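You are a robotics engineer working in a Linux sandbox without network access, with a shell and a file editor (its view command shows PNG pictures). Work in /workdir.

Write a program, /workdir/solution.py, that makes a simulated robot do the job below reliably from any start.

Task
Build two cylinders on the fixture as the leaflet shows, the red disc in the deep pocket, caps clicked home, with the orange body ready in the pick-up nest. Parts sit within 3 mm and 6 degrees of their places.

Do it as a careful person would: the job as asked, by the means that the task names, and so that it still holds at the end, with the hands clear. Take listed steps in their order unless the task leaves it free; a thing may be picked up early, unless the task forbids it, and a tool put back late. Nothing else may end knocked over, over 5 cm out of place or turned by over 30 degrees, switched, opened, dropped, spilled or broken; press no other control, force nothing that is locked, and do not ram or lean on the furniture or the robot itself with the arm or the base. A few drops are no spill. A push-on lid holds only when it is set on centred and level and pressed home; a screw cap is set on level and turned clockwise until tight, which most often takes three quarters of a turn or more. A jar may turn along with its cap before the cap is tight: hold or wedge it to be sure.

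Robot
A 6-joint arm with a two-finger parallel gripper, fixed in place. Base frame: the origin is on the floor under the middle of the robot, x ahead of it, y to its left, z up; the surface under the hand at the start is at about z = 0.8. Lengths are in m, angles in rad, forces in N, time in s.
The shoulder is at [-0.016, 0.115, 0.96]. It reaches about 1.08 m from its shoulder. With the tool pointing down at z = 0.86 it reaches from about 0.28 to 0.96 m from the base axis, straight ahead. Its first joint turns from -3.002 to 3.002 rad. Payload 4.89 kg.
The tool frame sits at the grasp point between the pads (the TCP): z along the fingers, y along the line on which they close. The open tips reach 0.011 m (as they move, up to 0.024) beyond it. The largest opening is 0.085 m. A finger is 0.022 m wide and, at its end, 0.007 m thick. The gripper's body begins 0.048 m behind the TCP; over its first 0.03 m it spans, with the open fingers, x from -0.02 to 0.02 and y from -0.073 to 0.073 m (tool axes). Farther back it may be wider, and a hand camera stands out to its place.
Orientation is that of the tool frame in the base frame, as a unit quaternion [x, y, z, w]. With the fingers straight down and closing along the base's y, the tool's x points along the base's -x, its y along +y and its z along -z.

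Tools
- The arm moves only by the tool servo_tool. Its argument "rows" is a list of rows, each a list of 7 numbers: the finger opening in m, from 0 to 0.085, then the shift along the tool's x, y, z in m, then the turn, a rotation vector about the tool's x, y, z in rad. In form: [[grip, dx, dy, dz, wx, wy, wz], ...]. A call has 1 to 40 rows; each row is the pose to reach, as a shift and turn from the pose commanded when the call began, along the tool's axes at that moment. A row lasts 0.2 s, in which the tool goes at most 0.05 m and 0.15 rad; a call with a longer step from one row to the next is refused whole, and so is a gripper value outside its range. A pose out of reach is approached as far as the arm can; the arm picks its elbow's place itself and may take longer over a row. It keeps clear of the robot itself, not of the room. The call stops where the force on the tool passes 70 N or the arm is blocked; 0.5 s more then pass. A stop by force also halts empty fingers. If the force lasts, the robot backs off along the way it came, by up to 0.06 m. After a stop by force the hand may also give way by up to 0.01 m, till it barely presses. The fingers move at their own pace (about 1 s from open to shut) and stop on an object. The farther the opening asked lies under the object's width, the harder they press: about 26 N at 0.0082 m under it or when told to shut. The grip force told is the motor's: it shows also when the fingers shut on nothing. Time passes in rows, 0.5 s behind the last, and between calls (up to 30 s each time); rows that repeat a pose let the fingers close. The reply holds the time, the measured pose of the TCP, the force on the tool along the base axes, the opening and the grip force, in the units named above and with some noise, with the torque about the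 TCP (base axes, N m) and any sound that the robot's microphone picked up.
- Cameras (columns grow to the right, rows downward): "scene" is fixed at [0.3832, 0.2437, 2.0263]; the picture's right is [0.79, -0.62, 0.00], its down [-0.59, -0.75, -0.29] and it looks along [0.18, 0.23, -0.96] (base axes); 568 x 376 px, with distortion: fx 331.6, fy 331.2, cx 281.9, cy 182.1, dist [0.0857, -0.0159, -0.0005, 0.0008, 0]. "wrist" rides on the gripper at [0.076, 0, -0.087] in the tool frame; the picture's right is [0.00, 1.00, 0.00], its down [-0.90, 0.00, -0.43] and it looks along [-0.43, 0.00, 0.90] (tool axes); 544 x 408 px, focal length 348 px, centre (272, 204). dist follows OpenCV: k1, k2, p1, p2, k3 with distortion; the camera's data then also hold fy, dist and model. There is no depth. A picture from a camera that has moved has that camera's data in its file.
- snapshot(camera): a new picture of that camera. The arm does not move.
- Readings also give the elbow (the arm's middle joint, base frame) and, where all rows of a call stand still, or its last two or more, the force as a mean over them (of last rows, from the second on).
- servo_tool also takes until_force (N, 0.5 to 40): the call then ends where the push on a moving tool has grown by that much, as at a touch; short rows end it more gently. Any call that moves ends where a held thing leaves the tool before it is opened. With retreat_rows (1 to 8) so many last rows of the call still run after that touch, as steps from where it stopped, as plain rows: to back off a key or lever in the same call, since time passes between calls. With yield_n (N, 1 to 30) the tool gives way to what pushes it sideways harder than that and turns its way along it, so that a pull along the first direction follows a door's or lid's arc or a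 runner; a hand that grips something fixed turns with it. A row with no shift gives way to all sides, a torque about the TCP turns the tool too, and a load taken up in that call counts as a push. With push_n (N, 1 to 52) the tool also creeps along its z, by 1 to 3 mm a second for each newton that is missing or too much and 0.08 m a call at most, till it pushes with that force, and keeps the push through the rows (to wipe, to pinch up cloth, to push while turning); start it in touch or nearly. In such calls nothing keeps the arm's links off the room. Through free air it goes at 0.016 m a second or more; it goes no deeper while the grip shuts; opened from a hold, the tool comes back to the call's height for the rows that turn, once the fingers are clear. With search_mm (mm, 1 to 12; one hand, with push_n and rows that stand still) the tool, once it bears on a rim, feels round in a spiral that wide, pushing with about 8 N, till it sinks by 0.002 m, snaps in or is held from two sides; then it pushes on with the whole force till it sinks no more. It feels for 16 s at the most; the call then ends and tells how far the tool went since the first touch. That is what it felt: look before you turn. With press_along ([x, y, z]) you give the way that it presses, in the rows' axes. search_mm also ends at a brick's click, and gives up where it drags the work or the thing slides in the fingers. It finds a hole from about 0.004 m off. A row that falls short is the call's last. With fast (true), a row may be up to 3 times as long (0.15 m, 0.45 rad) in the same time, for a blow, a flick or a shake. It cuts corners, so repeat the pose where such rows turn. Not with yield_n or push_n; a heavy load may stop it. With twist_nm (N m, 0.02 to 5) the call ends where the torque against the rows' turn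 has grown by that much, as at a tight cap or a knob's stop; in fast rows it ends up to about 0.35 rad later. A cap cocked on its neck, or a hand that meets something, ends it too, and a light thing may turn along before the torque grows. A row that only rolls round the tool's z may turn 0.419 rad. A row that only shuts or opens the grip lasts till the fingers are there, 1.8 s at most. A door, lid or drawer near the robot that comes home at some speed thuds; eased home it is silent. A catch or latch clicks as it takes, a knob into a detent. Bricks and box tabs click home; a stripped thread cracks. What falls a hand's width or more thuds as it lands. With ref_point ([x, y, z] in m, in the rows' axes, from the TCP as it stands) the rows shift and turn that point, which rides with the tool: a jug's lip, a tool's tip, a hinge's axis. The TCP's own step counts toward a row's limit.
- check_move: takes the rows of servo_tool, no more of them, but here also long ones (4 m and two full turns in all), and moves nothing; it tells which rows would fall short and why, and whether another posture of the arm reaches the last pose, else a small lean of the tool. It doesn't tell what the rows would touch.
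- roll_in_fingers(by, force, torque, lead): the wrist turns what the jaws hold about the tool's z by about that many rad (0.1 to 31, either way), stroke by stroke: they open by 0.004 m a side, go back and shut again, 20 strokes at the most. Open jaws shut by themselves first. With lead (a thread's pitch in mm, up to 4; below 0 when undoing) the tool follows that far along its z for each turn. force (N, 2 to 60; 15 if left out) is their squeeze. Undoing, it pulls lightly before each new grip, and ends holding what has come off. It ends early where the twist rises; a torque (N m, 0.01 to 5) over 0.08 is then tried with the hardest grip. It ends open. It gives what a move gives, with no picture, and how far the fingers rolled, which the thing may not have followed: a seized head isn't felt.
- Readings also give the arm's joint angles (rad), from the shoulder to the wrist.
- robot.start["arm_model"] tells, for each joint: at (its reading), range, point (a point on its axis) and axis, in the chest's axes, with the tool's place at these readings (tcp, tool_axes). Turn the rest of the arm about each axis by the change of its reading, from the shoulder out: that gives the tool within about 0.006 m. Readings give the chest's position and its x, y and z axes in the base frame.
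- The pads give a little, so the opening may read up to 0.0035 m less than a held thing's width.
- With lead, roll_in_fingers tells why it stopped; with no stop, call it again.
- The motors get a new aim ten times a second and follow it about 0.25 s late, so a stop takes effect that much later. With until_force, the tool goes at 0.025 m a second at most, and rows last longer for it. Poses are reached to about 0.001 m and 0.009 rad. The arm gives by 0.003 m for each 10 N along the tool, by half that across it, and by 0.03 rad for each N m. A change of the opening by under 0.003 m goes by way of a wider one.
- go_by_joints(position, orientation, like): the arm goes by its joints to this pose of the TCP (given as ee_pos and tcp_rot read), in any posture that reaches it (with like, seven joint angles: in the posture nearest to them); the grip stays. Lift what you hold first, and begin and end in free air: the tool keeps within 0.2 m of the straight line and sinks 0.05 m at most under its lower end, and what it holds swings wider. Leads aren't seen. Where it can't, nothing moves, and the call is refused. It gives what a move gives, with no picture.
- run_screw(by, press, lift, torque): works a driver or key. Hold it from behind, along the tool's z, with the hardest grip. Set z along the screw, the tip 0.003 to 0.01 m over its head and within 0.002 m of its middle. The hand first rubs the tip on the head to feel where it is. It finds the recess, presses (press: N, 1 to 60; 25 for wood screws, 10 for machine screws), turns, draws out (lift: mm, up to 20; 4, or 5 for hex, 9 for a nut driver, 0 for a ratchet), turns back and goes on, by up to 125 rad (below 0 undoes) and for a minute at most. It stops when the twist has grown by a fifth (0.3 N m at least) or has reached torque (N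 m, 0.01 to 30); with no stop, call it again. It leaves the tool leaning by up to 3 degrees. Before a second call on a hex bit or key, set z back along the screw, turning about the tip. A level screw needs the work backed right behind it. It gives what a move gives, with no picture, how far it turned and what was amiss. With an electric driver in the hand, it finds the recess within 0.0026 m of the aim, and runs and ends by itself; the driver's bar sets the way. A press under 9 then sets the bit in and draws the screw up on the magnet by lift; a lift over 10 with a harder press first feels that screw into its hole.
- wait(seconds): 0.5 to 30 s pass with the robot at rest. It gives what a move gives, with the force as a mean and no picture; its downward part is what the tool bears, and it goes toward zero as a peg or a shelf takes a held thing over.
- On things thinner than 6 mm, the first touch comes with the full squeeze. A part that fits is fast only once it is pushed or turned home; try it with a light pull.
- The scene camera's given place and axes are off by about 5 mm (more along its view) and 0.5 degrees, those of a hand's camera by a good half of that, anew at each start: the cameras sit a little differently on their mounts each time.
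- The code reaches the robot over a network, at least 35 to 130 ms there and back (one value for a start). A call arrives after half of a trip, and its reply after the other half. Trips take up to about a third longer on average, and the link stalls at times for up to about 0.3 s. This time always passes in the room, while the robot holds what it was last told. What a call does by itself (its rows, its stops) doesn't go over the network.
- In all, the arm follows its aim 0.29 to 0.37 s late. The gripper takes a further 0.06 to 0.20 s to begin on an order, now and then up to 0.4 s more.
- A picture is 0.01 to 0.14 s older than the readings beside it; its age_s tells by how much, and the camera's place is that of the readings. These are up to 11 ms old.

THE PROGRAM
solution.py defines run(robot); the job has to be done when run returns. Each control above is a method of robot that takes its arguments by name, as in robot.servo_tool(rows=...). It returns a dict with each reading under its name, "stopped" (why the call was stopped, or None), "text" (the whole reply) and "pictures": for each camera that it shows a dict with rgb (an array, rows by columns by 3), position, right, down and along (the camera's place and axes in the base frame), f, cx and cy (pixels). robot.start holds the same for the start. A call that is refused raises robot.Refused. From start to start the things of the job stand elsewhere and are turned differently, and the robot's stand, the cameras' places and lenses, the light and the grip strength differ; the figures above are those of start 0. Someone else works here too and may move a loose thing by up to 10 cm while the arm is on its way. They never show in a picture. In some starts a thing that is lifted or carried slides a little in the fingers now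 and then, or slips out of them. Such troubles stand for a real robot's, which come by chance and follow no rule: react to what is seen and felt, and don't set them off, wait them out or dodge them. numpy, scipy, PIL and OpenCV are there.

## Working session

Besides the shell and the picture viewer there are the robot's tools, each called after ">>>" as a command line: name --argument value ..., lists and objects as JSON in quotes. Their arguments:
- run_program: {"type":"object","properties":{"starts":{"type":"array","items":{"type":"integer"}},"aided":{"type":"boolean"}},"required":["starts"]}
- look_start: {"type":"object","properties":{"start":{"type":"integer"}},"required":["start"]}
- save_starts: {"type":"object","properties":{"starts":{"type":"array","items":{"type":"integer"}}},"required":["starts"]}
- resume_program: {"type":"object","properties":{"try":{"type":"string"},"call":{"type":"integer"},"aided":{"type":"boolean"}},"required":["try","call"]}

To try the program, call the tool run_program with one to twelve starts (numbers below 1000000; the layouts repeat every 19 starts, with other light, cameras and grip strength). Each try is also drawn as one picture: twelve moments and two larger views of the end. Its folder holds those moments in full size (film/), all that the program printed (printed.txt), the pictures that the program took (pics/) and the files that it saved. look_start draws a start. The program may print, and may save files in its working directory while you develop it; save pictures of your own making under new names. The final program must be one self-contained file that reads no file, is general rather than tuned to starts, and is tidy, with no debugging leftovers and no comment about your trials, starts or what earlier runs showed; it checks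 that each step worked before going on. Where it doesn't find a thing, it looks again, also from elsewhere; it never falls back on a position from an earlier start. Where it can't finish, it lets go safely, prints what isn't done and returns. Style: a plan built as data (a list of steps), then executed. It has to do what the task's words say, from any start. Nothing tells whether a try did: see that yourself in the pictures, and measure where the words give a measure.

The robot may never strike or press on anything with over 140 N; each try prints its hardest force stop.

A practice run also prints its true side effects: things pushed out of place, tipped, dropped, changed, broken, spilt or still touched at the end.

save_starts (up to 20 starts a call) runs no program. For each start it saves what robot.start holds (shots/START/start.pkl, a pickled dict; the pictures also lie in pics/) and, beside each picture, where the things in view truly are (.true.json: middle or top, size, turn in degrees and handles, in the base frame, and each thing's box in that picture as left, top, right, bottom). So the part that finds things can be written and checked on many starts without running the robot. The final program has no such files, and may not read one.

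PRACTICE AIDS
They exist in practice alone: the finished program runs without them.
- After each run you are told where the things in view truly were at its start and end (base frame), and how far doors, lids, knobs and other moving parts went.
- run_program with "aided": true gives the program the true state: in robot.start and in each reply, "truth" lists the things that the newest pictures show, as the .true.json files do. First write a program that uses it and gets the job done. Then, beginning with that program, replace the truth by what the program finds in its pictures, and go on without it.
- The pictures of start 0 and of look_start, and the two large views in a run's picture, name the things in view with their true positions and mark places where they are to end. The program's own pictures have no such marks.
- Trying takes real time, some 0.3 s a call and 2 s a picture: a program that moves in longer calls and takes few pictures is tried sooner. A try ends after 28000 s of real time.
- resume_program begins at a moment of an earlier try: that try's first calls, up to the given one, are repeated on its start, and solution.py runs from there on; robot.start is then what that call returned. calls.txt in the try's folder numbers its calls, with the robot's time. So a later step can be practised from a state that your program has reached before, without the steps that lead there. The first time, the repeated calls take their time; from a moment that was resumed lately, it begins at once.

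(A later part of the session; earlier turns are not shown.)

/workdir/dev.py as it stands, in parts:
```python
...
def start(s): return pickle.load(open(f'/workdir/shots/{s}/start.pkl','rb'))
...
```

View /workdir/tmp/a.png

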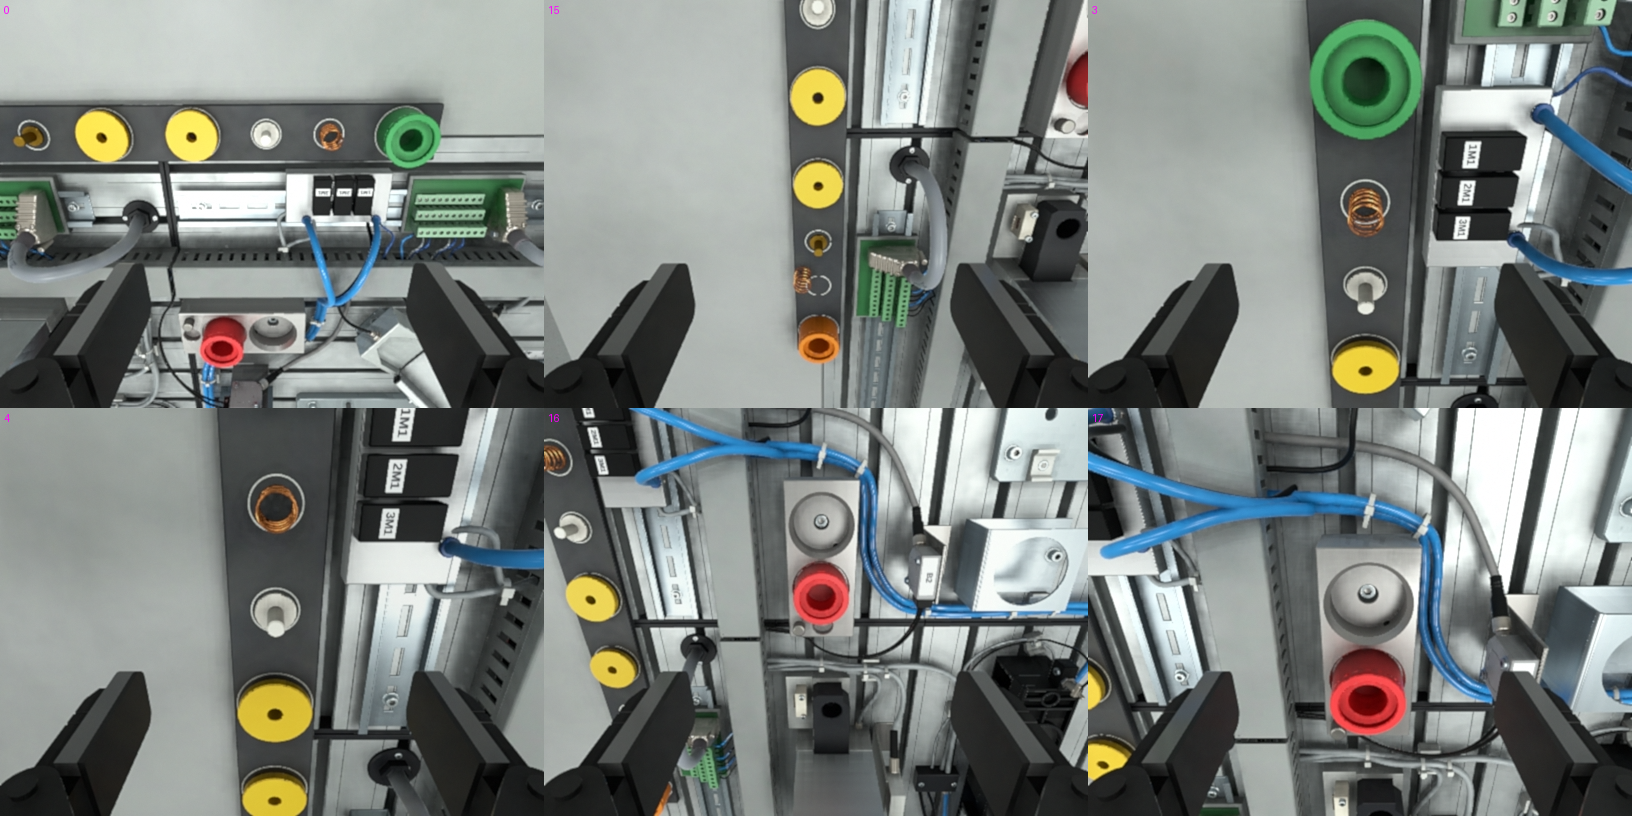

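View /workdir/tmp/b.png

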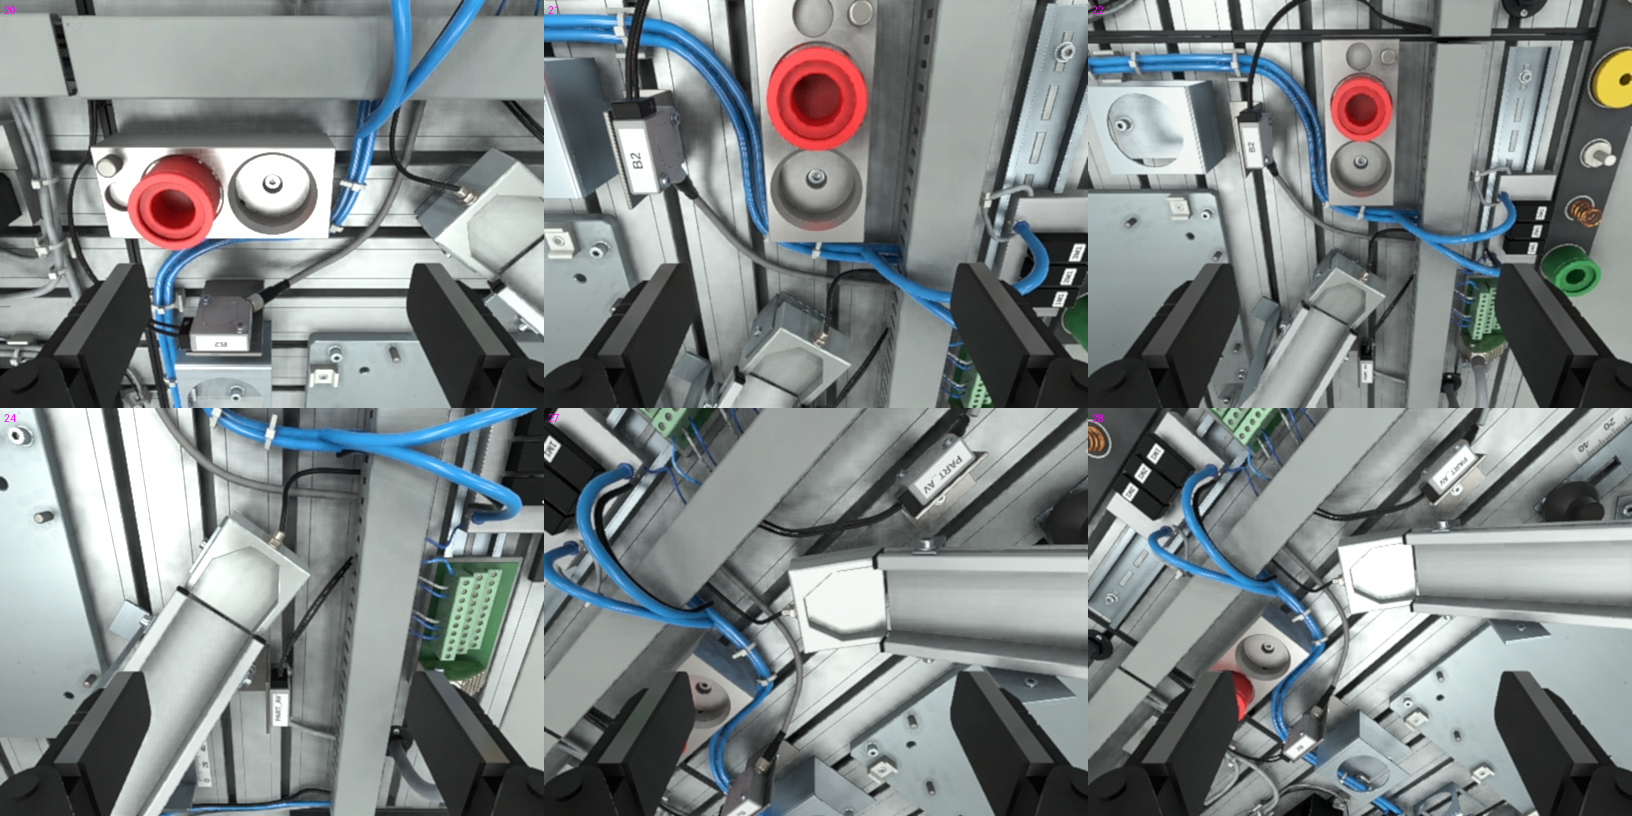

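```bash
cd /workdir && ls runs; for r in runs/00[78]_start15; do echo == $r; cut -c1-170 $r/printed.txt | head -50; done; python3 - <<'E'
from dev import *
for s in range(19):
    S=start(s); p=S['pictures']['wrist']; q=S['pictures']['scene']
    print(s,{k:v for k,v in p.items() if k in('f','fy','cx','cy','dist','model','age_s')},p['rgb'].shape,q['rgb'].shape,q.get('model'),S['ee_pos'],S['tcp_rot'])
print(start(0).keys()); print(start(0)['text'])
E
```

```text
002_start13
003_start15
004_start15
005_start15
006_start15
007_start15
008_start15
009_start15
== runs/007_start15
first [-98. 192. 920.] err [-0.4  2.  -0.7] [1. 3. 4.] [0.442, 0.632, 0.0, 1.307, 1.943, 1.569, 1.225] 3.5
 wait [-98. 192. 920.] err [-0.3  2.  -0.6] [1. 3. 4.] [0.442, 0.632, 0.0, 1.307, 1.943, 1.569, 1.225] 4.7
 wait [-98. 192. 920.] err [-0.3  2.  -0.6] [1. 3. 4.] [0.442, 0.632, 0.0, 1.307, 1.943, 1.569, 1.225] 5.9
 wait [-98. 192. 920.] err [-0.3  2.  -0.6] [1. 3. 4.] [0.442, 0.632, 0.0, 1.307, 1.943, 1.569, 1.225] 7.1
 wait [-98. 192. 920.] err [-0.3  2.  -0.6] [1. 3. 4.] [0.442, 0.632, 0.0, 1.307, 1.943, 1.569, 1.225] 8.2
 wait [-98. 192. 920.] err [-0.3  2.  -0.6] [1. 3. 4.] [0.442, 0.632, 0.0, 1.307, 1.943, 1.569, 1.225] 9.4
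away [-68. 192. 920.] err [0.  0.3 1.3] [4. 2. 4.] [0.401, 0.639, 0.0, 1.292, 1.932, 1.569, 1.185] 11.2
back [-98. 192. 920.] err [ 0.3 -0.3  0. ] [1. 3. 4.] [0.44, 0.627, 0.0, 1.314, 1.944, 1.569, 1.223] 12.9
 wait [-98. 192. 920.] err [ 0.3 -0.3  0. ] [1. 3. 4.] [0.44, 0.627, 0.0, 1.314, 1.944, 1.569, 1.223] 15.1
away [-128.  192.  920.] err [ 0.6 -0.7 -0.7] [1. 3. 4.] [0.48, 0.618, 0.0, 1.333, 1.953, 1.569, 1.262] 16.9
back [-98. 192. 920.] err [ 0.  -0.1 -0.4] [1. 3. 4.] [0.442, 0.628, 0.0, 1.316, 1.944, 1.569, 1.223] 18.7
 wait [-98. 192. 920.] err [ 0.  -0.1 -0.3] [1. 3. 4.] [0.442, 0.628, 0.0, 1.316, 1.944, 1.569, 1.223] 20.8
away [-98. 222. 920.] err [ 0.8 -1.  -1.6] [4. 2. 4.] [0.454, 0.696, 0.0, 1.199, 1.899, 1.569, 1.236] 22.6
back [-98. 192. 920.] err [ 0.3 -0.2 -0.8] [1. 3. 4.] [0.44, 0.628, 0.0, 1.316, 1.946, 1.569, 1.223] 24.4
 wait [-98. 192. 920.] err [ 0.3 -0.1 -0.8] [1. 3. 4.] [0.44, 0.628, 0.0, 1.314, 1.946, 1.569, 1.223] 26.5
away [-98. 162. 920.] err [-0.4 -0.2 -0.2] [1. 3. 4.] [0.426, 0.56, 0.0, 1.426, 1.988, 1.569, 1.21] 28.3
back [-98. 192. 920.] err [ 1.3 -1.2  0.8] [1. 3. 4.] [0.438, 0.625, 0.0, 1.316, 1.943, 1.569, 1.222] 30.1
 wait [-98. 192. 920.] err [ 1.3 -1.2  0.9] [1. 3. 4.] [0.438, 0.625, 0.0, 1.316, 1.943, 1.569, 1.222] 32.2
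away [-98. 192. 950.] err [-1.1 -0.7  0.2] [1. 3. 4.] [0.442, 0.6, 0.0, 1.278, 1.88, 1.569, 1.223] 34.0
back [-98. 192. 920.] err [0.  0.8 0.2] [1. 3. 4.] [0.442, 0.628, 0.0, 1.312, 1.943, 1.569, 1.223] 35.7
 wait [-98. 192. 920.] err [0.  0.8 0.3] [1. 3. 4.] [0.442, 0.628, 0.0, 1.311, 1.943, 1.569, 1.223] 37.9
away [-98. 192. 900.] err [0.3 0.9 0.7] [1. 3. 4.] [0.442, 0.648, 0.0, 1.333, 1.983, 1.569, 1.223] 39.6
back [-98. 192. 920.] err [-0.9  1.2  0.1] [1. 3. 4.] [0.443, 0.63, 0.0, 1.311, 1.943, 1.569, 1.225] 41.4
 wait [-98. 192. 920.] err [-0.9  1.2  0.1] [1. 3. 4.] [0.443, 0.63, 0.0, 1.311, 1.943, 1.569, 1.225] 43.6
away [-98. 192. 950.] err [ 0.6 -0.1 -0.8] [1. 3. 4.] [0.44, 0.604, 0.0, 1.274, 1.88, 1.569, 1.222] 45.4
back [-98. 192. 920.] err [ 1.8 -1.1  0.4] [1. 3. 4.] [0.438, 0.625, 0.0, 1.316, 1.944, 1.569, 1.22] 47.2
 wait [-98. 192. 920.] err [ 1.7 -1.1  0.5] [1. 3. 4.] [0.438, 0.625, 0.0, 1.316, 1.944, 1.569, 1.22] 49.3
away [-98. 192. 950.] err [-0.6 -1.6  1.7] [1. 3. 4.] [0.442, 0.597, 0.0, 1.278, 1.878, 1.569, 1.223] 51.1
back [-98. 192. 920.] err [-0.4 -0.5  2.4] [1. 3. 4.] [0.442, 0.625, 0.0, 1.312, 1.939, 1.569, 1.223] 52.9
 wait [-98. 192. 920.] err [-0.5 -0.4  2.4] [1. 3. 4.] [0.442, 0.625, 0.0, 1.312, 1.939, 1.569, 1.223] 55.0
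away [-98. 192. 950.] err [0.1 1.1 1.8] [1. 3. 4.] [0.442, 0.604, 0.0, 1.267, 1.873, 1.569, 1.223] 57.0
slow [-98. 192. 920.] err [ 0.9 -1.2  0.4] [1. 3. 4.] [0.44, 0.625, 0.0, 1.318, 1.944, 1.569, 1.222] 61.4
away [-98. 192. 950.] err [-1.3 -0.6  0. ] [1. 3. 4.] [0.443, 0.602, 0.0, 1.276, 1.88, 1.569, 1.225] 63.1
slow [-98. 192. 920.] err [ 0.1 -0.1  0.8] [1. 3. 4.] [0.442, 0.627, 0.0, 1.312, 1.943, 1.569, 1.223] 67.5
x [-97.6 192.  920. ] err [-1.4  0.1  0.7] [1. 3. 4.] [0.442, 0.627, 0.0, 1.314, 1.943, 1.569, 1.225] 68.7
x [-97.2 192.  920. ] err [-1.8  0.1  0.7] [1. 3. 4.] [0.442, 0.627, 0.0, 1.314, 1.943, 1.569, 1.225] 69.9
x [-96.8 192.  920. ] err [ 0.  -0.4 -0.1] [1. 3. 4.] [0.44, 0.628, 0.0, 1.314, 1.944, 1.569, 1.222] 71.1
x [-96.4 192.  920. ] err [-0.5 -0.4  0. ] [1. 3. 4.] [0.44, 0.628, 0.0, 1.314, 1.944, 1.569, 1.222] 72.3
x [-96. 192. 920.] err [ 0.3 -0.4 -0.2] [1. 3. 4.] [0.438, 0.628, 0.0, 1.314, 1.944, 1.569, 1.22] 73.4
x [-95.6 192.  920. ] err [-0.1 -0.4 -0.2] [1. 3. 4.] [0.438, 0.628, 0.0, 1.314, 1.944, 1.569, 1.22] 74.6
x [-95.2 192.  920. ] err [-0.5 -0.4 -0.2] [1. 3. 4.] [0.438, 0.628, 0.0, 1.314, 1.944, 1.569, 1.22] 75.8
x [-94.8 192.  920. ] err [-0.3 -0.4 -0.4] [1. 3. 4.] [0.436, 0.628, 0.0, 1.314, 1.944, 1.569, 1.22] 77.0
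x [-95.2 192.  920. ] err [ 0.1 -0.4 -0.4] [1. 3. 4.] [0.436, 0.628, 0.0, 1.314, 1.944, 1.569, 1.22] 78.2
x [-95.6 192.  920. ] err [-0.6 -0.3 -0.4] [1. 3. 4.] [0.438, 0.628, 0.0, 1.314, 1.944, 1.569, 1.22] 79.3
x [-96. 192. 920.] err [ 0.  -0.4 -1.3] [1. 3. 4.] [0.438, 0.628, 0.0, 1.316, 1.946, 1.569, 1.22] 80.5
x [-96.4 192.  920. ] err [-0.3 -0.2 -0.7] [1. 3. 4.] [0.44, 0.628, 0.0, 1.314, 1.944, 1.569, 1.222] 81.7
x [-96.8 192.  920. ] err [ 0.1 -0.3  0.4] [1. 3. 4.] [0.44, 0.627, 0.0, 1.314, 1.943, 1.569, 1.222] 82.9
x [-97.2 192.  920. ] err [-0.5  0.   0.3] [1. 3. 4.] [0.442, 0.627, 0.0, 1.314, 1.943, 1.569, 1.223] 84.0
x [-97.6 192.  920. ] err [ 0.  -0.1  0.3] [1. 3. 4.] [0.44, 0.627, 0.0, 1.314, 1.943, 1.569, 1.223] 85.2
x [-98. 192. 920.] err [0.5 0.  0.3] [1. 3. 4.] [0.44, 0.627, 0.0, 1.314, 1.943, 1.569, 1.223] 86.4
== runs/008_start15
lower 14 t 168.7 p [-99.2 191.3 864.3] q [0.381, 0.925, -0.002, 0.001] F [-0.5, -0.1, 0.0] [-0.02, -0.12, 0.33] T [0.03, -0.03, 0.0] w 0.0307 0.1 stop None []
search t 186.3 p [-98.9 190.9 862.2] q [0.38, 0.925, 0.003, 0.0] F [0.0, 3.1, 7.6] [-0.78, 2.57, 7.76] T [0.05, 0.06, 0.02] w 0.0313 0.5 stop None ['the tool went since t
   snap 0
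push 20 t 189.9 p [-98.8 190.4 862.2] q [0.379, 0.925, 0.002, 0.0] F [-2.4, 0.3, 19.1] [-2.65, 0.68, 19.13] T [-0.03, 0.02, -0.02] w 0.0313 3.0 stop None []
push 30 t 192.7 p [-98.9 190.4 862.2] q [0.379, 0.925, 0.003, 0.0] F [-6.0, 0.5, 30.4] [-5.55, 0.29, 29.2] T [-0.17, 0.21, -0.05] w 0.0309 5.2 stop None []
push 40 t 195.5 p [-98.9 190.6 862.1] q [0.379, 0.925, 0.002, 0.001] F [-6.8, 0.5, 39.5] [-6.6, 0.45, 38.68] T [-0.29, 0.33, -0.07] w 0.0317 6.3 stop None []
   snap 1
lower -10 t 198.3 p [-98.9 190.5 862.2] q [0.379, 0.925, 0.001, 0.001] F [-2.4, 0.4, 21.7] [-2.15, -0.33, 21.64] T [-0.06, 0.02, 0.0] w 0.0313 3.1 stop None []
grip 0.048 t 200.9 p [-98.9 190.4 862.4] q [0.379, 0.925, 0.001, 0.001] F [-0.5, -0.7, 0.0] [0.0, -0.04, 0.07] T [0.0, 0.0, 0.02] w 0.0477 0.0 stop None []
   snap 2
go [-98.2, 191.75, 915] 0 t 203.2 p [-98.9 191.6 903.1] q [0.384, 0.923, -0.003, -0.001] F [0.3, 0.0, -0.7] [-0.16, 0.13, 0.01] T [-0.02, -0.05, 0.0] w 0.0477 0.0 stop No
   snap 3
0 {'f': 347.7, 'cx': 272.0, 'cy': 204.0, 'age_s': 0.097} (408, 544, 3) (376, 568, 3) radial [0.4041, 0.3886, 1.158] [0.0, 1.0, 0.0, 0.0]
1 {'f': 347.7, 'cx': 272.0, 'cy': 204.0, 'age_s': 0.028} (408, 544, 3) (376, 568, 3) radial [0.5528, -0.0921, 1.1439] [0.0, 1.0, 0.0, 0.0]
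2 {'f': 347.7, 'cx': 272.0, 'cy': 204.0, 'age_s': 0.017} (408, 544, 3) (376, 568, 3) radial [0.3122, 0.4742, 1.0569] [0.0, 1.0, 0.0, 0.0]
3 {'f': 347.7, 'cx': 272.0, 'cy': 204.0, 'age_s': 0.033} (408, 544, 3) (376, 568, 3) radial [0.4712, 0.3811, 1.1095] [0.0, 1.0, 0.0, 0.0]
4 {'f': 347.7, 'cx': 272.0, 'cy': 204.0, 'age_s': 0.023} (408, 544, 3) (376, 568, 3) radial [0.4068, 0.1914, 1.1097] [0.0, 1.0, 0.0, 0.001]
5 {'f': 347.7, 'cx': 272.0, 'cy': 204.0, 'age_s': 0.105} (408, 544, 3) (376, 568, 3) radial [0.6167, 0.065, 1.1225] [0.0, 1.0, 0.0, 0.0]
6 {'f': 347.7, 'cx': 272.0, 'cy': 204.0, 'age_s': 0.038} (408, 544, 3) (376, 568, 3) radial [0.546, -0.0586, 1.0816] [0.0, 1.0, 0.0, 0.0]
7 {'f': 347.7, 'cx': 272.0, 'cy': 204.0, 'age_s': 0.046} (408, 544, 3) (376, 568, 3) radial [0.2685, 0.3521, 1.1288] [0.0, 1.0, 0.0, 0.0]
8 {'f': 347.7, 'cx': 272.0, 'cy': 204.0, 'age_s': 0.057} (408, 544, 3) (376, 568, 3) radial [0.5225, -0.0999, 1.058] [0.0, 1.0, 0.0, 0.0]
9 {'f': 347.7, 'cx': 272.0, 'cy': 204.0, 'age_s': 0.042} (408, 544, 3) (376, 568, 3) radial [0.2707, 0.4821, 1.1454] [0.0, 1.0, 0.0, 0.0]
10 {'f': 347.7, 'cx': 272.0, 'cy': 204.0, 'age_s': 0.045} (408, 544, 3) (376, 568, 3) radial [0.138, 0.4202, 1.0956] [0.0, 1.0, 0.0, 0.0]
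11 {'f': 347.7, 'cx': 272.0, 'cy': 204.0, 'age_s': 0.035} (408, 544, 3) (376, 568, 3) radial [0.4142, 0.249, 1.057] [0.0, 1.0, 0.0, 0.0]
12 {'f': 347.7, 'cx': 272.0, 'cy': 204.0, 'age_s': 0.053} (408, 544, 3) (376, 568, 3) radial [0.4624, 0.4448, 1.0775] [0.0, 1.0, 0.0, 0.0]
13 {'f': 347.7, 'cx': 272.0, 'cy': 204.0, 'age_s': 0.043} (408, 544, 3) (376, 568, 3) radial [0.5758, -0.0902, 1.0847] [0.0, 1.0, 0.0, 0.0]
14 {'f': 347.7, 'cx': 272.0, 'cy': 204.0, 'age_s': 0.039} (408, 544, 3) (376, 568, 3) radial [0.5497, -0.22, 1.1272] [-0.001, 1.0, 0.0, 0.0]
15 {'f': 347.7, 'cx': 272.0, 'cy': 204.0, 'age_s': 0.048} (408, 544, 3) (376, 568, 3) radial [0.3457, 0.2731, 1.1303] [0.0, 1.0, 0.0, 0.0]
16 {'f': 347.7, 'cx': 272.0, 'cy': 204.0, 'age_s': 0.024} (408, 544, 3) (376, 568, 3) radial [0.2128, 0.5069, 1.0955] [0.0, 1.0, 0.0, 0.0]
17 {'f': 347.7, 'cx': 272.0, 'cy': 204.0, 'age_s': 0.136} (408, 544, 3) (376, 568, 3) radial [0.2572, 0.4701, 1.0862] [0.0, 1.0, 0.0, 0.0]
18 {'f': 347.7, 'cx': 272.0, 'cy': 204.0, 'age_s': 0.028} (408, 544, 3) (376, 568, 3) radial [0.5304, 0.0598, 1.1597] [-0.001, 1.0, 0.0, 0.0]
dict_keys(['stopped', 'text', 'time_s', 'ee_pos', 'tcp_rot', 'contact_force', 'ft_torque', 'width', 'grasp_force', 'joint angles', 'elbow', 'chest position', 'chest axes', 'pictures', 'arm_model'])
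time_s: 0.0
ee_pos: [0.4041, 0.3886, 1.158]
tcp_rot: [0.0, 1.0, 0.0, 0.0]
contact_force: [0.5, -1.0, 0.1]
ft_torque: [0.0, 0.0, -0.01]
width: 0.0853
grasp_force: 0.1
joint angles: [0.585, 0.023, 0.0, 1.51, 1.532, 1.571, 0.585]
elbow: [0.064, 0.0119, 1.3847]
chest position: [0.0, -0.0001, 0.9601]
chest axes: [[1.0, 0.0, 0.0], [0.0, 1.0, 0.0], [0.0, 0.0, 1.0]]
```

```bash
cd /workdir && cut -c1-230 runs/009_start15/printed.txt | head -120; cat shots/15/pics/000_wrist.true.json | head -60
```

```text
go [-50, 100, 950] 0 t 3.1 p [-50.8 103.7 949.9] q [0.381, 0.925, 0.001, 0.0] F [0.1, -0.1, 0.3] [0.7, -0.07, -0.45] T [-0.01, 0.05, -0.03] w 0.0853 0.2 stop None []
go [-50.6, 191.2, 915] 0 t 5.1 p [-50.8 187.2 914.8] q [0.385, 0.923, 0.001, 0.0] F [0.0, -0.1, -0.3] [0.74, 0.68, -0.29] T [0.0, 0.01, 0.01] w 0.0505 0.1 stop None []
go [-50.6, 191.2, np.float64(866.529802941365)] 0 t 7.3 p [-48.7 191.  866.5] q [0.381, 0.925, 0.0, -0.001] F [-0.4, 1.0, 1.3] [0.27, 0.48, 0.02] T [0.01, -0.01, -0.02] w 0.0505 0.0 stop None []
settled 2 t 9.8 p [-50.7 191.3 866.8] q [0.381, 0.925, 0.0, -0.001] F [0.5, -0.2, 1.0] None T [-0.02, 0.01, 0.02] w 0.0505 0.0 stop None []
grip 0 t 11.5 p [-50.7 191.3 867. ] q [0.381, 0.925, 0.0, -0.001] F [0.7, 0.0, 1.0] [-0.19, -0.1, 0.24] T [0.02, 0.01, -0.02] w 0.0399 22.7 stop None []
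go [-50.6, 191.2, 915] 0 t 13.7 p [-50.9 193.  914.7] q [0.385, 0.923, -0.003, -0.002] F [-0.5, -0.3, -0.8] [0.04, 0.12, -0.03] T [0.01, 0.03, -0.01] w 0.0399 23.3 stop None []
go [-98.2, 191.75, 915] 0 t 15.5 p [-98.5 190.7 915.1] q [0.381, 0.925, 0.003, 0.003] F [-0.5, -0.7, -0.2] [-0.25, 0.14, -0.3] T [0.0, 0.0, 0.02] w 0.0399 23.1 stop None []
go [-98.2, 191.75, np.float64(874.529802941365)] 0 t 17.5 p [-97.6 191.6 875.2] q [0.385, 0.923, -0.001, 0.001] F [-0.1, 0.0, 0.8] [0.34, 0.05, -0.16] T [0.0, -0.04, 0.01] w 0.0399 22.3 stop None []
settled 7 t 26.9 p [-98.6 191.4 872.1] q [0.385, 0.923, -0.001, 0.001] F [0.5, -0.3, 1.1] None T [-0.03, -0.01, -0.01] w 0.0399 23.1 stop None []
lower 20 t 32.1 p [-98.6 191.9 853.9] q [0.384, 0.923, -0.001, 0.002] F [-1.0, -0.3, 4.4] [-0.71, -0.79, 4.05] T [0.02, 0.01, 0.07] w 0.0399 22.5 stop None []
grip 0.048 t 34.3 p [-98.6 191.9 854. ] q [0.385, 0.923, -0.001, 0.001] F [-0.4, -0.2, -0.6] [0.08, -0.1, -0.03] T [0.01, 0.01, 0.01] w 0.0481 0.1 stop None []
go [np.float64(-98.6), np.float64(191.9), 915] 0 t 36.7 p [-99.4 192.9 912. ] q [0.381, 0.925, -0.001, 0.001] F [0.4, 0.0, -0.2] [-0.13, -0.02, 0.18] T [0.0, 0.01, 0.01] w 0.0481 0.1 stop None []
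   snap 0
go [-93.7, -0.2, 915] 0 t 39.4 p [-94.6  -2.1 917.4] q [0.384, 0.923, 0.001, -0.002] F [0.9, -0.1, -0.4] [-0.17, -0.46, -0.1] T [-0.01, -0.02, 0.0] w 0.024 0.0 stop None []
go [-93.7, -0.2, np.float64(843.0175201196827)] 0 t 41.8 p [-93.6  -0.4 843.2] q [0.38, 0.925, -0.002, 0.0] F [-0.8, 1.0, -0.6] [0.16, 0.03, -0.28] T [0.0, 0.02, 0.03] w 0.024 0.2 stop None []
settled 0 t 41.8 p [-93.6  -0.4 843.2] q [0.38, 0.925, -0.002, 0.0] F [-0.8, 1.0, -0.6] [0.16, 0.03, -0.28] T [0.0, 0.02, 0.03] w 0.024 0.2 stop None []
grip 0 t 43.6 p [-93.6  -0.4 843.3] q [0.38, 0.925, -0.002, 0.0] F [0.3, 0.0, 0.5] [-0.05, 0.05, 0.13] T [0.0, 0.01, 0.02] w 0.008 23.0 stop None []
go [-93.7, -0.2, 915] 0 t 46.0 p [-93.1   3.2 913.1] q [0.384, 0.923, -0.001, 0.001] F [0.5, 0.0, 0.2] [-0.19, 0.02, 0.06] T [0.02, -0.02, -0.01] w 0.008 22.6 stop None []
go [-98.2, 191.75, 915] 0 t 48.8 p [-99.3 189.  914.5] q [0.384, 0.923, 0.004, 0.0] F [0.0, 0.4, -0.3] [0.63, 0.42, 0.09] T [-0.01, 0.02, 0.01] w 0.008 21.9 stop None []
go [-98.2, 191.75, np.float64(876.0175201196827)] 0 t 50.8 p [-94.9 191.3 876.6] q [0.381, 0.925, -0.002, -0.001] F [-0.6, 0.5, 0.0] [0.25, 0.08, 0.01] T [0.02, -0.03, 0.01] w 0.008 22.9 stop None []
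settled 2 t 53.2 p [-98.  191.9 873.4] q [0.381, 0.925, -0.002, -0.001] F [0.5, 0.0, 0.6] None T [0.01, -0.04, 0.01] w 0.008 22.9 stop None []
lower 9 t 56.1 p [-99.  192.6 864.8] q [0.381, 0.925, -0.002, -0.001] F [-0.5, 0.4, 0.6] [0.09, -0.15, -0.02] T [0.0, 0.01, 0.02] w 0.008 22.7 stop None []
grip 0.014 t 57.7 p [-99.  192.6 864.9] q [0.381, 0.925, -0.002, -0.001] F [1.6, -0.4, -0.2] [0.05, 0.15, 0.03] T [-0.02, 0.02, -0.01] w 0.0137 0.0 stop None []
go [np.float64(-99.0), np.float64(192.6), 915] 0 t 59.9 p [-98.8 193.8 915. ] q [0.381, 0.925, -0.002, -0.001] F [-0.2, -0.3, 0.8] [-0.18, -0.2, 0.05] T [0.01, 0.0, -0.02] w 0.0137 0.1 stop None []
   snap 1
go [-143.7, -0.2, 915] 0 t 62.4 p [-144.9   -0.5  912.3] q [0.384, 0.923, 0.001, 0.002] F [-0.4, -0.4, 0.5] [-0.37, -0.53, -0.07] T [0.03, -0.03, -0.01] w 0.0255 0.1 stop None []
go [-143.7, -0.2, np.float64(845.0908417227652)] 0 t 64.8 p [-143.6    0.4  847.5] q [0.384, 0.923, 0.001, 0.002] F [-0.1, -0.1, -0.7] [0.09, -0.15, -0.22] T [0.01, -0.02, -0.01] w 0.0255 0.1 stop None []
settled 3 t 68.3 p [-143.6   -0.5  844.5] q [0.384, 0.923, 0.001, 0.002] F [-0.5, 0.5, -0.6] None T [0.0, -0.02, 0.02] w 0.0255 0.1 stop None []
grip 0 t 70.1 p [-143.6   -0.5  844.5] q [0.384, 0.923, 0.001, 0.002] F [-0.3, -0.5, 0.2] [-0.26, -0.04, 0.22] T [0.01, -0.02, 0.01] w 0.0159 22.9 stop None []
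go [-143.7, -0.2, 915] 0 t 72.5 p [-141.8   -1.1  912.7] q [0.384, 0.923, 0.0, -0.003] F [-0.5, -0.4, 0.2] [-0.24, 0.04, 0.07] T [0.02, 0.01, 0.0] w 0.0159 22.8 stop None []
go [-98.2, 191.75, 915] 0 t 75.3 p [-100.4  191.9  916.7] q [0.38, 0.925, -0.001, 0.002] F [0.4, -0.1, -0.2] [0.47, 0.22, -0.08] T [-0.01, 0.03, 0.04] w 0.0159 23.1 stop None []
go [-98.2, 191.75, np.float64(878.0908417227652)] 0 t 77.3 p [-97.5 192.7 878.6] q [0.384, 0.923, 0.002, -0.002] F [0.0, 1.2, 0.5] [-0.02, -0.07, -0.25] T [0.0, -0.01, 0.0] w 0.0159 22.6 stop None []
settled 7 t 86.8 p [-98.9 191.7 874.9] q [0.384, 0.923, 0.002, -0.002] F [0.0, -0.3, -0.3] None T [0.03, -0.01, 0.01] w 0.0159 22.9 stop None []
lower 11 t 90.2 p [-98.  193.7 864.8] q [0.384, 0.923, 0.002, -0.002] F [0.8, 0.7, 0.0] [0.07, -0.08, -0.18] T [0.0, -0.01, 0.01] w 0.0159 23.0 stop None []
grip 0.022 t 91.7 p [-98.  193.7 864.9] q [0.384, 0.923, 0.002, -0.002] F [0.4, 0.2, -0.8] [-0.03, -0.01, 0.14] T [-0.03, 0.04, 0.02] w 0.0217 0.1 stop None []
go [np.float64(-98.0), np.float64(193.7), 915] 0 t 93.9 p [-98.  193.5 915.6] q [0.38, 0.925, -0.001, 0.002] F [0.8, -0.6, 0.4] [0.15, -0.32, 0.1] T [0.01, 0.01, 0.02] w 0.0217 0.0 stop None []
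   snap 2
go [-35.55, -0.25, 915] 0 t 96.6 p [-36.5  -0.3 917.2] q [0.384, 0.923, 0.0, -0.001] F [0.3, 0.2, 0.2] [-0.21, -0.72, -0.14] T [-0.01, -0.01, -0.01] w 0.0497 0.2 stop None []
go [-35.55, -0.25, np.float64(834.029802941365)] 0 t 99.2 p [-35.6  -0.8 832.4] q [0.384, 0.923, 0.0, -0.001] F [-0.1, 0.4, 0.3] [0.07, 0.2, 0.05] T [0.0, -0.01, 0.02] w 0.0497 0.1 stop None []
settled 5 t 105.1 p [-35.8  -0.1 833.7] q [0.384, 0.923, 0.0, -0.001] F [0.5, 0.2, -0.5] None T [-0.02, 0.02, 0.01] w 0.0497 0.1 stop None []
grip 0 t 106.9 p [-35.8  -0.1 833.8] q [0.384, 0.923, 0.0, -0.001] F [-0.3, 0.3, 0.8] [0.03, -0.1, 0.14] T [-0.02, 0.0, 0.04] w 0.0399 23.2 stop None []
go [-35.55, -0.25, 915] 0 t 109.5 p [-35.1   0.  914.1] q [0.384, 0.923, 0.0, -0.001] F [-0.4, 0.1, -0.7] [0.0, -0.3, 0.11] T [0.01, 0.03, 0.02] w 0.0399 22.6 stop None []
go [-98.2, 191.75, 915] 0 t 112.3 p [-101.5  189.4  916.5] q [0.38, 0.925, 0.0, 0.001] F [0.6, -0.6, -0.9] [-0.19, 0.42, 0.26] T [0.03, 0.03, -0.02] w 0.0399 22.8 stop None []
go [-98.2, 191.75, np.float64(871.029802941365)] 0 t 114.5 p [-96.6 193.9 872. ] q [0.383, 0.924, 0.0, 0.001] F [0.7, -0.3, 0.3] [0.29, -0.25, 0.24] T [0.02, 0.01, 0.0] w 0.0399 22.4 stop None []
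settled 7 t 124.0 p [-97.5 192.  868.4] q [0.383, 0.924, 0.0, 0.001] F [0.2, 0.2, -1.3] None T [-0.01, -0.01, -0.01] w 0.0399 22.9 stop None []
   snap 3
lower 1.5 t 126.0 p [-97.7 190.7 867.4] q [0.383, 0.924, 0.0, 0.001] F [0.3, -0.7, 0.0] [0.18, 0.03, 0.36] T [-0.03, -0.02, -0.02] w 0.0399 22.9 stop None []
lower 1.5 t 127.8 p [-97.7 190.8 864.3] q [0.384, 0.923, 0.0, 0.001] F [0.1, -0.1, 0.6] [-0.21, -0.11, -0.07] T [0.0, 0.01, -0.03] w 0.0399 23.1 stop None []
lower 1.5 t 129.6 p [-97.7 190.8 863.3] q [0.383, 0.924, 0.0, 0.001] F [-0.4, 0.3, 1.9] [-0.21, 0.2, 2.3] T [-0.04, 0.02, -0.03] w 0.0399 23.1 stop None []
lower 1.5 t 131.4 p [-97.9 190.8 863. ] q [0.383, 0.924, 0.0, 0.001] F [0.1, -0.1, 4.4] [-0.56, -0.2, 4.68] T [-0.02, 0.05, 0.0] w 0.0399 22.3 stop None []
lower 1.5 t 133.2 p [-97.9 191.  862.9] q [0.383, 0.924, 0.0, 0.001] F [-0.9, -0.8, 6.9] [-0.55, -0.08, 6.64] T [-0.03, 0.04, -0.01] w 0.0399 22.4 stop None []
lower 1.5 t 135.0 p [-97.8 191.1 862.8] q [0.383, 0.924, 0.0, 0.001] F [-0.8, 0.7, 9.0] [-0.66, -0.32, 8.12] T [-0.06, 0.07, 0.0] w 0.0399 22.7 stop None []
lower 1.5 t 136.8 p [-97.9 191.3 861.3] q [0.383, 0.924, 0.0, 0.001] F [-1.6, -0.9, 10.5] [-1.09, -0.22, 10.13] T [-0.03, 0.09, 0.03] w 0.0399 22.8 stop None ['heard: snap']
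lower 1.5 t 138.5 p [-97.9 191.3 861.2] q [0.383, 0.924, 0.0, 0.001] F [-1.8, -1.2, 12.9] [-1.96, -1.31, 12.98] T [-0.01, 0.03, 0.01] w 0.0399 22.8 stop None []
lower 1.5 t 140.3 p [-97.9 191.2 860.8] q [0.383, 0.924, 0.002, 0.003] F [-0.3, 1.4, 15.4] [-0.45, 0.54, 15.37] T [-0.01, 0.01, 0.0] w 0.0399 22.3 stop None []
lower 1.5 t 142.1 p [-97.9 191.3 860.1] q [0.383, 0.924, 0.003, 0.001] F [-2.2, 1.5, 17.3] [-1.77, 1.73, 17.48] T [0.01, 0.04, -0.02] w 0.0399 23.2 stop None []
lower 1.5 t 143.8 p [-97.8 191.3 859.6] q [0.383, 0.924, 0.001, 0.002] F [-2.7, -1.9, 19.2] [-2.77, -1.35, 18.33] T [-0.03, 0.08, 0.04] w 0.0399 22.7 stop None []
lower 1.5 t 145.6 p [-97.9 191.2 859.3] q [0.383, 0.924, 0.002, 0.003] F [-2.1, 0.6, 19.5] [-1.49, -0.35, 20.14] T [-0.06, 0.09, 0.01] w 0.0399 22.7 stop None []
   snap 4
lower -3 t 147.4 p [-97.9 191.2 859.3] q [0.383, 0.924, 0.001, 0.003] F [1.4, -0.7, 14.3] [0.76, -0.89, 14.64] T [-0.04, -0.04, 0.01] w 0.0399 23.5 stop None []
grip 0.048 t 149.6 p [-97.9 191.1 859.4] q [0.384, 0.923, 0.001, 0.002] F [-0.7, 0.1, 0.0] [0.14, 0.09, 0.22] T [-0.01, -0.04, 0.01] w 0.0482 0.1 stop None []
go [np.float64(-97.9), np.float64(191.1), 915] 0 t 151.8 p [-97.9 190.3 910. ] q [0.384, 0.923, -0.001, -0.003] F [0.3, 0.6, 0.4] [0.05, -0.11, 0.21] T [-0.03, 0.02, 0.03] w 0.0482 0.1 stop None []
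   snap 5
go [-201.8, -0.1, 915] 0 t 154.5 p [-199.7   -0.4  913.4] q [0.38, 0.925, -0.001, 0.0] F [0.1, -0.1, -0.5] [-0.25, -0.4, 0.18] T [-0.01, -0.02, 0.0] w 0.0499 0.1 stop None []
go [-201.8, -0.1, np.float64(846.529802941365)] 0 t 156.9 p [-203.9    1.2  845.4] q [0.384, 0.923, 0.002, 0.002] F [0.5, -0.3, 0.6] [0.28, 0.05, -0.04] T [0.03, 0.0, 0.01] w 0.0499 0.1 stop None []
settled 2 t 159.2 p [-202.    -0.2  846.4] q [0.384, 0.923, 0.002, 0.002] F [-0.1, 0.9, 0.5] None T [0.02, 0.0, 0.02] w 0.0499 0.0 stop None []
grip 0 t 161.0 p [-202.    -0.2  846.5] q [0.384, 0.923, 0.002, 0.002] F [-0.4, 0.4, 0.7] [-0.1, -0.1, 0.16] T [0.0, 0.0, 0.04] w 0.0401 22.0 stop None []
go [-201.8, -0.1, 915] 0 t 163.4 p [-203.6   -0.9  913.9] q [0.38, 0.925, -0.001, 0.0] F [0.4, 0.3, -0.5] [-0.1, 0.19, 0.29] T [-0.02, 0.02, -0.02] w 0.0401 22.9 stop None []
go [-50.6, 191.7, 915] 0 t 166.6 p [-47.8 189.4 918.6] q [0.384, 0.923, 0.001, 0.0] F [-0.1, 0.3, -0.6] [0.28, 0.02, 0.3] T [-0.03, 0.01, 0.01] w 0.0401 22.4 stop None []
go [-50.6, 191.7, np.float64(874.529802941365)] 0 t 168.6 p [-50.4 193.  873.5] q [0.384, 0.923, 0.001, 0.0] F [-0.4, 1.2, 0.6] [0.42, 0.09, -0.37] T [0.0, 0.01, 0.0] w 0.0401 22.0 stop None []
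settled 7 t 178.1 p [-50.8 191.1 871.3] q [0.384, 0.923, 0.001, 0.0] F [-0.3, 0.9, -0.3] None T [0.0, 0.0, 0.0] w 0.0401 22.1 stop None []
lower 20 t 180.7 p [-50.6 192.  866.5] q [0.384, 0.923, 0.0, 0.0] F [-0.2, 0.0, 0.7] None T [0.02, -0.03, 0.01] w 0.0401 22.3 stop stopped in row 10: the force on the tool changed by as much as was asked; the commanded pose now li
grip 0.048 t 182.3 p [-50.6 192.1 866.5] q [0.384, 0.923, 0.0, 0.0] F [-0.1, -1.1, -1.2] [-0.1, -0.24, -0.06] T [0.02, -0.01, 0.03] w 0.0481 0.0 stop None []
go [np.float64(-50.6), np.float64(192.1), 915] 0 t 184.5 p [-50.7 192.5 913.8] q [0.38, 0.925, 0.001, 0.001] F [-0.4, 0.9, 0.1] [-0.09, -0.11, 0.43] T [0.03, -0.01, -0.03] w 0.0481 0.0 stop None []
   snap 6
go [92.1, -0.1, 915] 0 t 187.2 p [ 89.2  -1.2 915.3] q [0.384, 0.923, -0.002, -0.001] F [0.2, 0.2, 0.6] [-0.25, -0.81, -0.11] T [-0.01, -0.04, 0.0] w 0.0239 0.1 stop None []
go [92.1, -0.1, np.float64(843.0175201196827)] 0 t 189.6 p [ 93.8  -1.3 844.9] q [0.384, 0.923, 0.001, 0.0] F [0.4, 0.0, 0.3] [0.28, -0.04, -0.16] T [-0.03, -0.01, -0.03] w 0.0239 0.1 stop None []
settled 4 t 194.4 p [ 92.    0.1 842.4] q [0.384, 0.923, 0.001, 0.0] F [0.0, -0.7, -0.2] None T [-0.02, 0.04, -0.02] w 0.0239 0.1 stop None []
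grip 0 t 196.2 p [ 91.9   0.1 842.4] q [0.384, 0.923, 0.001, 0.0] F [-0.3, -0.2, 0.6] [0.04, 0.03, -0.04] T [0.03, 0.0, 0.0] w 0.0081 23.2 stop None []
go [92.1, -0.1, 915] 0 t 198.6 p [ 91.8   0.1 915.4] q [0.38, 0.925, -0.002, -0.001] F [-0.2, -0.2, -0.8] [-0.21, 0.36, 0.0] T [-0.02, -0.04, 0.0] w 0.0081 23.3 stop None []
go [-50.6, 191.7, 915] 0 t 201.5 p [-51.2 191.3 917. ] q [0.384, 0.923, 0.003, 0.0] F [-0.2, -0.4, 0.3] [0.01, 0.47, 0.32] T [-0.01, 0.01, 0.02] w 0.0081 23.3 stop None []
go [-50.6, 191.7, np.float64(889.0175201196827)] 0 t 203.3 p [-49.1 192.5 886.6] q [0.384, 0.923, -0.001, -0.002] F [0.3, -0.3, -0.8] [-0.05, -0.01, -0.02] T [0.01, 0.0, 0.0] w 0.0081 22.7 stop None []
settled 7 t 212.8 p [-50.8 191.2 887. ] q [0.384, 0.923, -0.001, -0.002] F [0.0, 0.6, -0.5] None T [0.01, 0.01, -0.03] w 0.0081 22.6 stop None []
lower 9 t 215.8 p [-50.1 191.6 878.3] q [0.384, 0.923, -0.001, -0.002] F [0.1, 0.3, 0.2] [-0.11, -0.47, -0.31] T [-0.04, -0.03, -0.02] w 0.0081 22.7 stop None []
grip 0.014 t 217.4 p [-50.1 191.6 878.2] q [0.381, 0.925, -0.003, 0.001] F [0.2, 0.4, -0.3] [-0.25, -0.08, 0.3] T [-0.04, 0.0, 0.01] w 0.0136 0.1 stop None []
go [np.float64(-50.1), np.float64(191.6), 915] 0 t 219.4 p [-49.5 192.1 915.5] q [0.385, 0.923, 0.0, -0.003] F [0.1, 0.3, -0.5] [-0.01, 0.07, -0.02] T [0.0, -0.04, -0.01] w 0.0136 0.0 stop None []
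   snap 7
go [128, -15, 915] 0 t 222.4 p [126.6 -19.6 911.8] q [0.38, 0.925, 0.002, 0.002] F [0.2, -0.6, 1.1] [0.05, -0.49, 0.15] T [-0.02, 0.02, 0.01] w 0.0256 0.0 stop None []
go [128, -15, np.float64(845.0908417227652)] 0 t 224.8 p [130.2 -11.5 847. ] q [0.384, 0.923, 0.002, 0.001] F [0.5, 0.4, -0.2] [0.12, 0.11, -0.18] T [0.01, 0.03, 0.0] w 0.0256 0.0 stop None []
settled 7 t 234.3 p [127.8 -15.2 845.6] q [0.384, 0.923, 0.002, 0.001] F [0.0, 0.4, 0.4] None T [-0.03, 0.02, -0.02] w 0.0256 0.0 stop None []
grip 0 t 236.0 p [127.9 -15.1 845.8] q [0.384, 0.923, -0.001, 0.0] F [0.0, 0.9, -0.1] [0.13, 0.09, -0.11] T [-0.02, -0.02, -0.02] w 0.0161 23.0 stop None []
go [128, -15, 915] 0 t 238.4 p [127.9 -14.1 914.7] q [0.384, 0.923, -0.001, 0.0] F [-0.8, -0.7, 0.6] [-0.01, 0.16, -0.06] T [0.01, -0.04, 0.01] w 0.0161 23.0 stop None []
go [-50.6, 191.7, 915] 0 t 240.6 p [ 26.4 102.8 914.5] q [0.383, 0.924, -0.003, -0.001] F [-0.4, 2.0, 0.6] None T [-0.14, -0.03, -0.01] w 0.0 19.1 stop stopped in row 8: the held thing left the tool; the commanded pose is now the 
go [-50.6, 191.7, np.float64(891.0908417227652)] 0 t 243.5 p [-47.2 189.8 891.2] q [0.383, 0.924, -0.004, -0.002] F [0.7, -0.8, -0.3] [0.18, 0.1, 0.13] T [-0.01, 0.01, -0.02] w 0.0 18.3 stop None []
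settled 7 t 252.9 p [-50.3 191.1 888.3] q [0.383, 0.924, -0.004, -0.002] F [0.2, -0.6, 0.7] None T [0.02, -0.01, -0.03] w 0.0 18.7 stop None []
lower 11 t 256.3 p [-50.2 190.6 879.6] q [0.383, 0.924, -0.004, -0.002] F [-0.9, 0.2, -0.9] [0.06, -0.01, 0.08] T [0.01, 0.01, 0.0] w 0.0 18.4 stop None []
grip 0.022 t 258.1 p [-50.2 190.6 879.6] q [0.383, 0.924, -0.004, -0.002] F [-0.5, 0.0, -0.1] [0.03, 0.26, -0.08] T [0.0, 0.0, -0.02] w 0.0221 0.0 stop None []
go [np.float64(-50.2), np.float64(190.6), 915] 0 t 260.1 p [-51.3 191.5 913.9] q [0.383, 0.924, -0.001, 0.001] F [0.1, 0.0, -0.7] [0.06, 0.31, 0.22] T [-0.02, -0.01, 0.0] w 0.0221 0.1 stop None []
   snap 8
go [34.4, -0.2, 915] 0 t 263.0 p [ 33.   -0.9 914.5] q [0.383, 0.924, 0.001, 0.0] F [0.6, 0.0, -0.1] [-0.25, -0.66, 0.1] T [0.02, -0.01, -0.03] w 0.0501 0.1 stop None []
go [34.4, -0.2, np.float64(834.029802941365)] 0 t 265.6 p [ 36.4  -0.9 834.5] q [0.383, 0.924, 0.001, 0.0] F [-0.9, 0.3, 0.2] [0.11, -0.18, 0.1] T [-0.02, 0.0, 0.05] w 0.0501 0.2 stop None []
settled 7 t 274.9 p [ 33.5   0.3 834.3] q [0.383, 0.924, 0.001, 0.0] F [0.1, -0.1, 1.2] None T [-0.01, 0.02, -0.01] w 0.0501 0.0 stop None []
grip 0 t 276.7 p [ 33.6   0.2 834.3] q [0.383, 0.924, 0.001, 0.0] F [0.0, -0.1, 0.1] [-0.03, 0.0, -0.01] T [0.01, 0.03, -0.03] w 0.0398 22.9 stop None []
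go [34.4, -0.2, 915] 0 t 279.3 p [ 34.3  -1.6 915.6] q [0.383, 0.924, 0.001, 0.0] F [-0.7, -1.0, 0.3] [-0.04, -0.18, -0.1] T [0.01, -0.02, 0.02] w 0.0398 22.8 stop None []
go [-50.6, 191.7, 915] 0 t 282.3 p [-49.1 195.1 915.2] q [0.383, 0.924, 0.001, 0.0] F [-0.6, -0.3, 0.1] [0.12, 0.41, -0.01] T [0.02, -0.01, -0.03] w 0.0398 23.3 stop None []
go [-50.6, 191.7, np.float64(884.029802941365)] 0 t 284.3 p [-51.4 189.2 883.5] q [0.384, 0.924, -0.003, -0.001] F [0.3, 0.3, -1.1] [-0.03, -0.29, -0.48] T [0.02, 0.03, -0.01] w 0.0398 22.4 stop None []
settled 7 t 293.8 p [-50.4 191.1 882.2] q [0.384, 0.924, -0.003, -0.001] F [-0.1, -0.2, -0.3] None T [0.0, 0.0, 0.01] w 0.0398 22.9 stop None []
   snap 9
search t 304.4 p [-51.1 191.  872.4] q [0.383, 0.924, 0.0, 0.004] F [-0.2, -1.4, 3.5] [-0.8, 0.94, 8.81] T [-0.03, 0.02, 0.01] w 0.0398 22.9 stop stopped in row 5: it sank and bears again, or is held from two sides; the commanded 
   snap 10
lower -3 t 306.1 p [-51.8 190.8 874.4] q [0.383, 0.924, 0.0, 0.004] F [-0.1, -0.2, -0.2] [0.02, 0.09, -0.56] T [0.04, -0.04, 0.02] w 0.0398 22.7 stop None []
grip 0.048 t 307.7 p [-51.8 190.8 874.4] q [0.383, 0.924, 0.0, 0.004] F [0.7, 0.2, 0.5] [0.06, 0.07, -0.35] T [0.02, 0.03, 0.03] w 0.0479 0.0 stop None []
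go [np.float64(-51.8), np.float64(190.8), 915] 0 t 309.7 p [-49.8 189.6 914.8] q [0.383, 0.924, 0.0, -0.001] F [0.0, 0.2, 0.6] [0.02, -0.15, 0.27] T [0.0, -0.03, 0.0] w 0.0479 0.0 stop None []
   snap 11
go [200.5, 0, 915] 0 t 312.9 p [197.6   2.3 915. ] q [0.383, 0.924, -0.001, 0.001] F [0.9, -0.1, 0.8] [0.08, -0.43, -0.07] T [0.02, -0.02, 0.01] w 0.0502 0.1 stop None []
go [200.5, 0, np.float64(846.529802941365)] 0 t 315.3 p [202.7  -0.7 848.7] q [0.383, 0.924, -0.001, 0.001] F [-0.3, -0.3, -0.3] [0.25, 0.06, -0.26] T [-0.01, -0.01, 0.01] w 0.0502 0.0 stop None []
settled 7 t 324.8 p [201.   -0.6 846.2] q [0.383, 0.924, -0.001, 0.001] F [-0.2, 0.1, 0.5] None T [-0.01, 0.01, -0.03] w 0.0502 0.0 stop None []
grip 0 t 327.2 p [200.9  -0.5 846.2] q [0.383, 0.924, 0.0, -0.001] F [0.6, -0.1, 0.3] [-0.03, 0.07, 0.11] T [0.0, 0.01, 0.01] w 0.0402 22.9 stop None []
go [200.5, 0, 915] 0 t 329.5 p [200.3   0.6 914.9] q [0.383, 0.924, 0.0, -0.001] F [0.3, 0.9, 0.3] [-0.16, -0.26, -0.02] T [0.0, -0.02, 0.02] w 0.0402 22.8 stop None []
go [-221.8, 208.4, 915] 0 t 331.8 p [ 37.5  68.6 919.2] q [0.39, 0.92, -0.027, -0.007] F [-0.7, 1.8, -0.2] None T [-0.16, -0.02, 0.01] w 0.006 1.1 stop stopped in row 8: the held thing left the tool; the commanded pose is now the 
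{"time_s": 0.0, "things": [{"name": "red disc part", "centre": [0.683, 0.393, 0.839], "size": [0.04, 0.04, 0.025], "yaw": -45.0, "tilt": 0, "foot_top_z": [0.827, 0.852], "box": [341, 331, 372, 364]}, {"name": "wide white piston", "centre": [0.517, 0.288, 0.816], "size": [0.02, 0.02, 0.019], "yaw": -45.0, "tilt": 0, "foot_top_z": [0.807, 0.826], "box": [278, 233, 293, 249]}, {"name": "copper spring", "centre": [0.482, 0.323, 0.813], "size": [0.016, 0.016, 0.012], "yaw": -45.0, "tilt": 0, "foot_top_z": [0.807, 0.818], "box": [307, 210, 319, 224]}, {"name": "green practice body", "centre": [0.441, 0.364, 0.819], "size": [0.04, 0.04, 0.025], "yaw": -45.0, "tilt": 0, "foot_top_z": [0.807, 0.832], "box": [331, 172, 368, 210]}, {"name": "narrow brass piston", "centre": [0.648, 0.156, 0.816], "size": [0.016, 0.016, 0.019], "yaw": -45.0, "tilt": 0, "foot_top_z": [0.807, 0.826], "box": [192, 310, 203, 325]}, {"name": "copper spring", "centre": [0.663, 0.121, 0.813], "size": [0.016, 0.016, 0.012], "yaw": -27.0, "tilt": 0, "foot_top_z": [0.807, 0.818], "box": [169, 317, 180, 328]}, {"name": "orange practice body", "centre": [0.725, 0.08, 0.819], "size": [0.04, 0.04, 0.025], "yaw": -45.0, "tilt": 0, "foot_top_z": [0.807, 0.832], "box": [137, 342, 167, 372]}, {"name": "yellow practice cap", "centre": [0.558, 0.247, 0.811], "size": [0.04, 0.04, 0.009], "yaw": -45.0, "tilt": 0, "foot_top_z": [0.807, 0.816], "box": [241, 254, 270, 279]}, {"name": "yellow practice cap", "centre": [0.607, 0.197, 0.811], "size": [0.04, 0.04, 0.009], "yaw": -45.0, "tilt": 0, "foot_top_z": [0.807, 0.816], "box": [208, 283, 236, 307]}, {"name": "upper coils", "centre": [0.482, 0.323, 0.821], "moves": "slides", "axis": [0.0, 0.0, -1.0], "now": 0.0, "shut_open": [0.0, 0.008], "box": [308, 215, 321, 228]}, {"name":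 "practice parts rail", "centre": [0.583, 0.222, 0.803], "size": [0.462, 0.046, 0.007], "yaw": -45.0, "tilt": 0, "foot_top_z": [0.8, 0.807], "box": [134, 157, 377, 358]}]}
```

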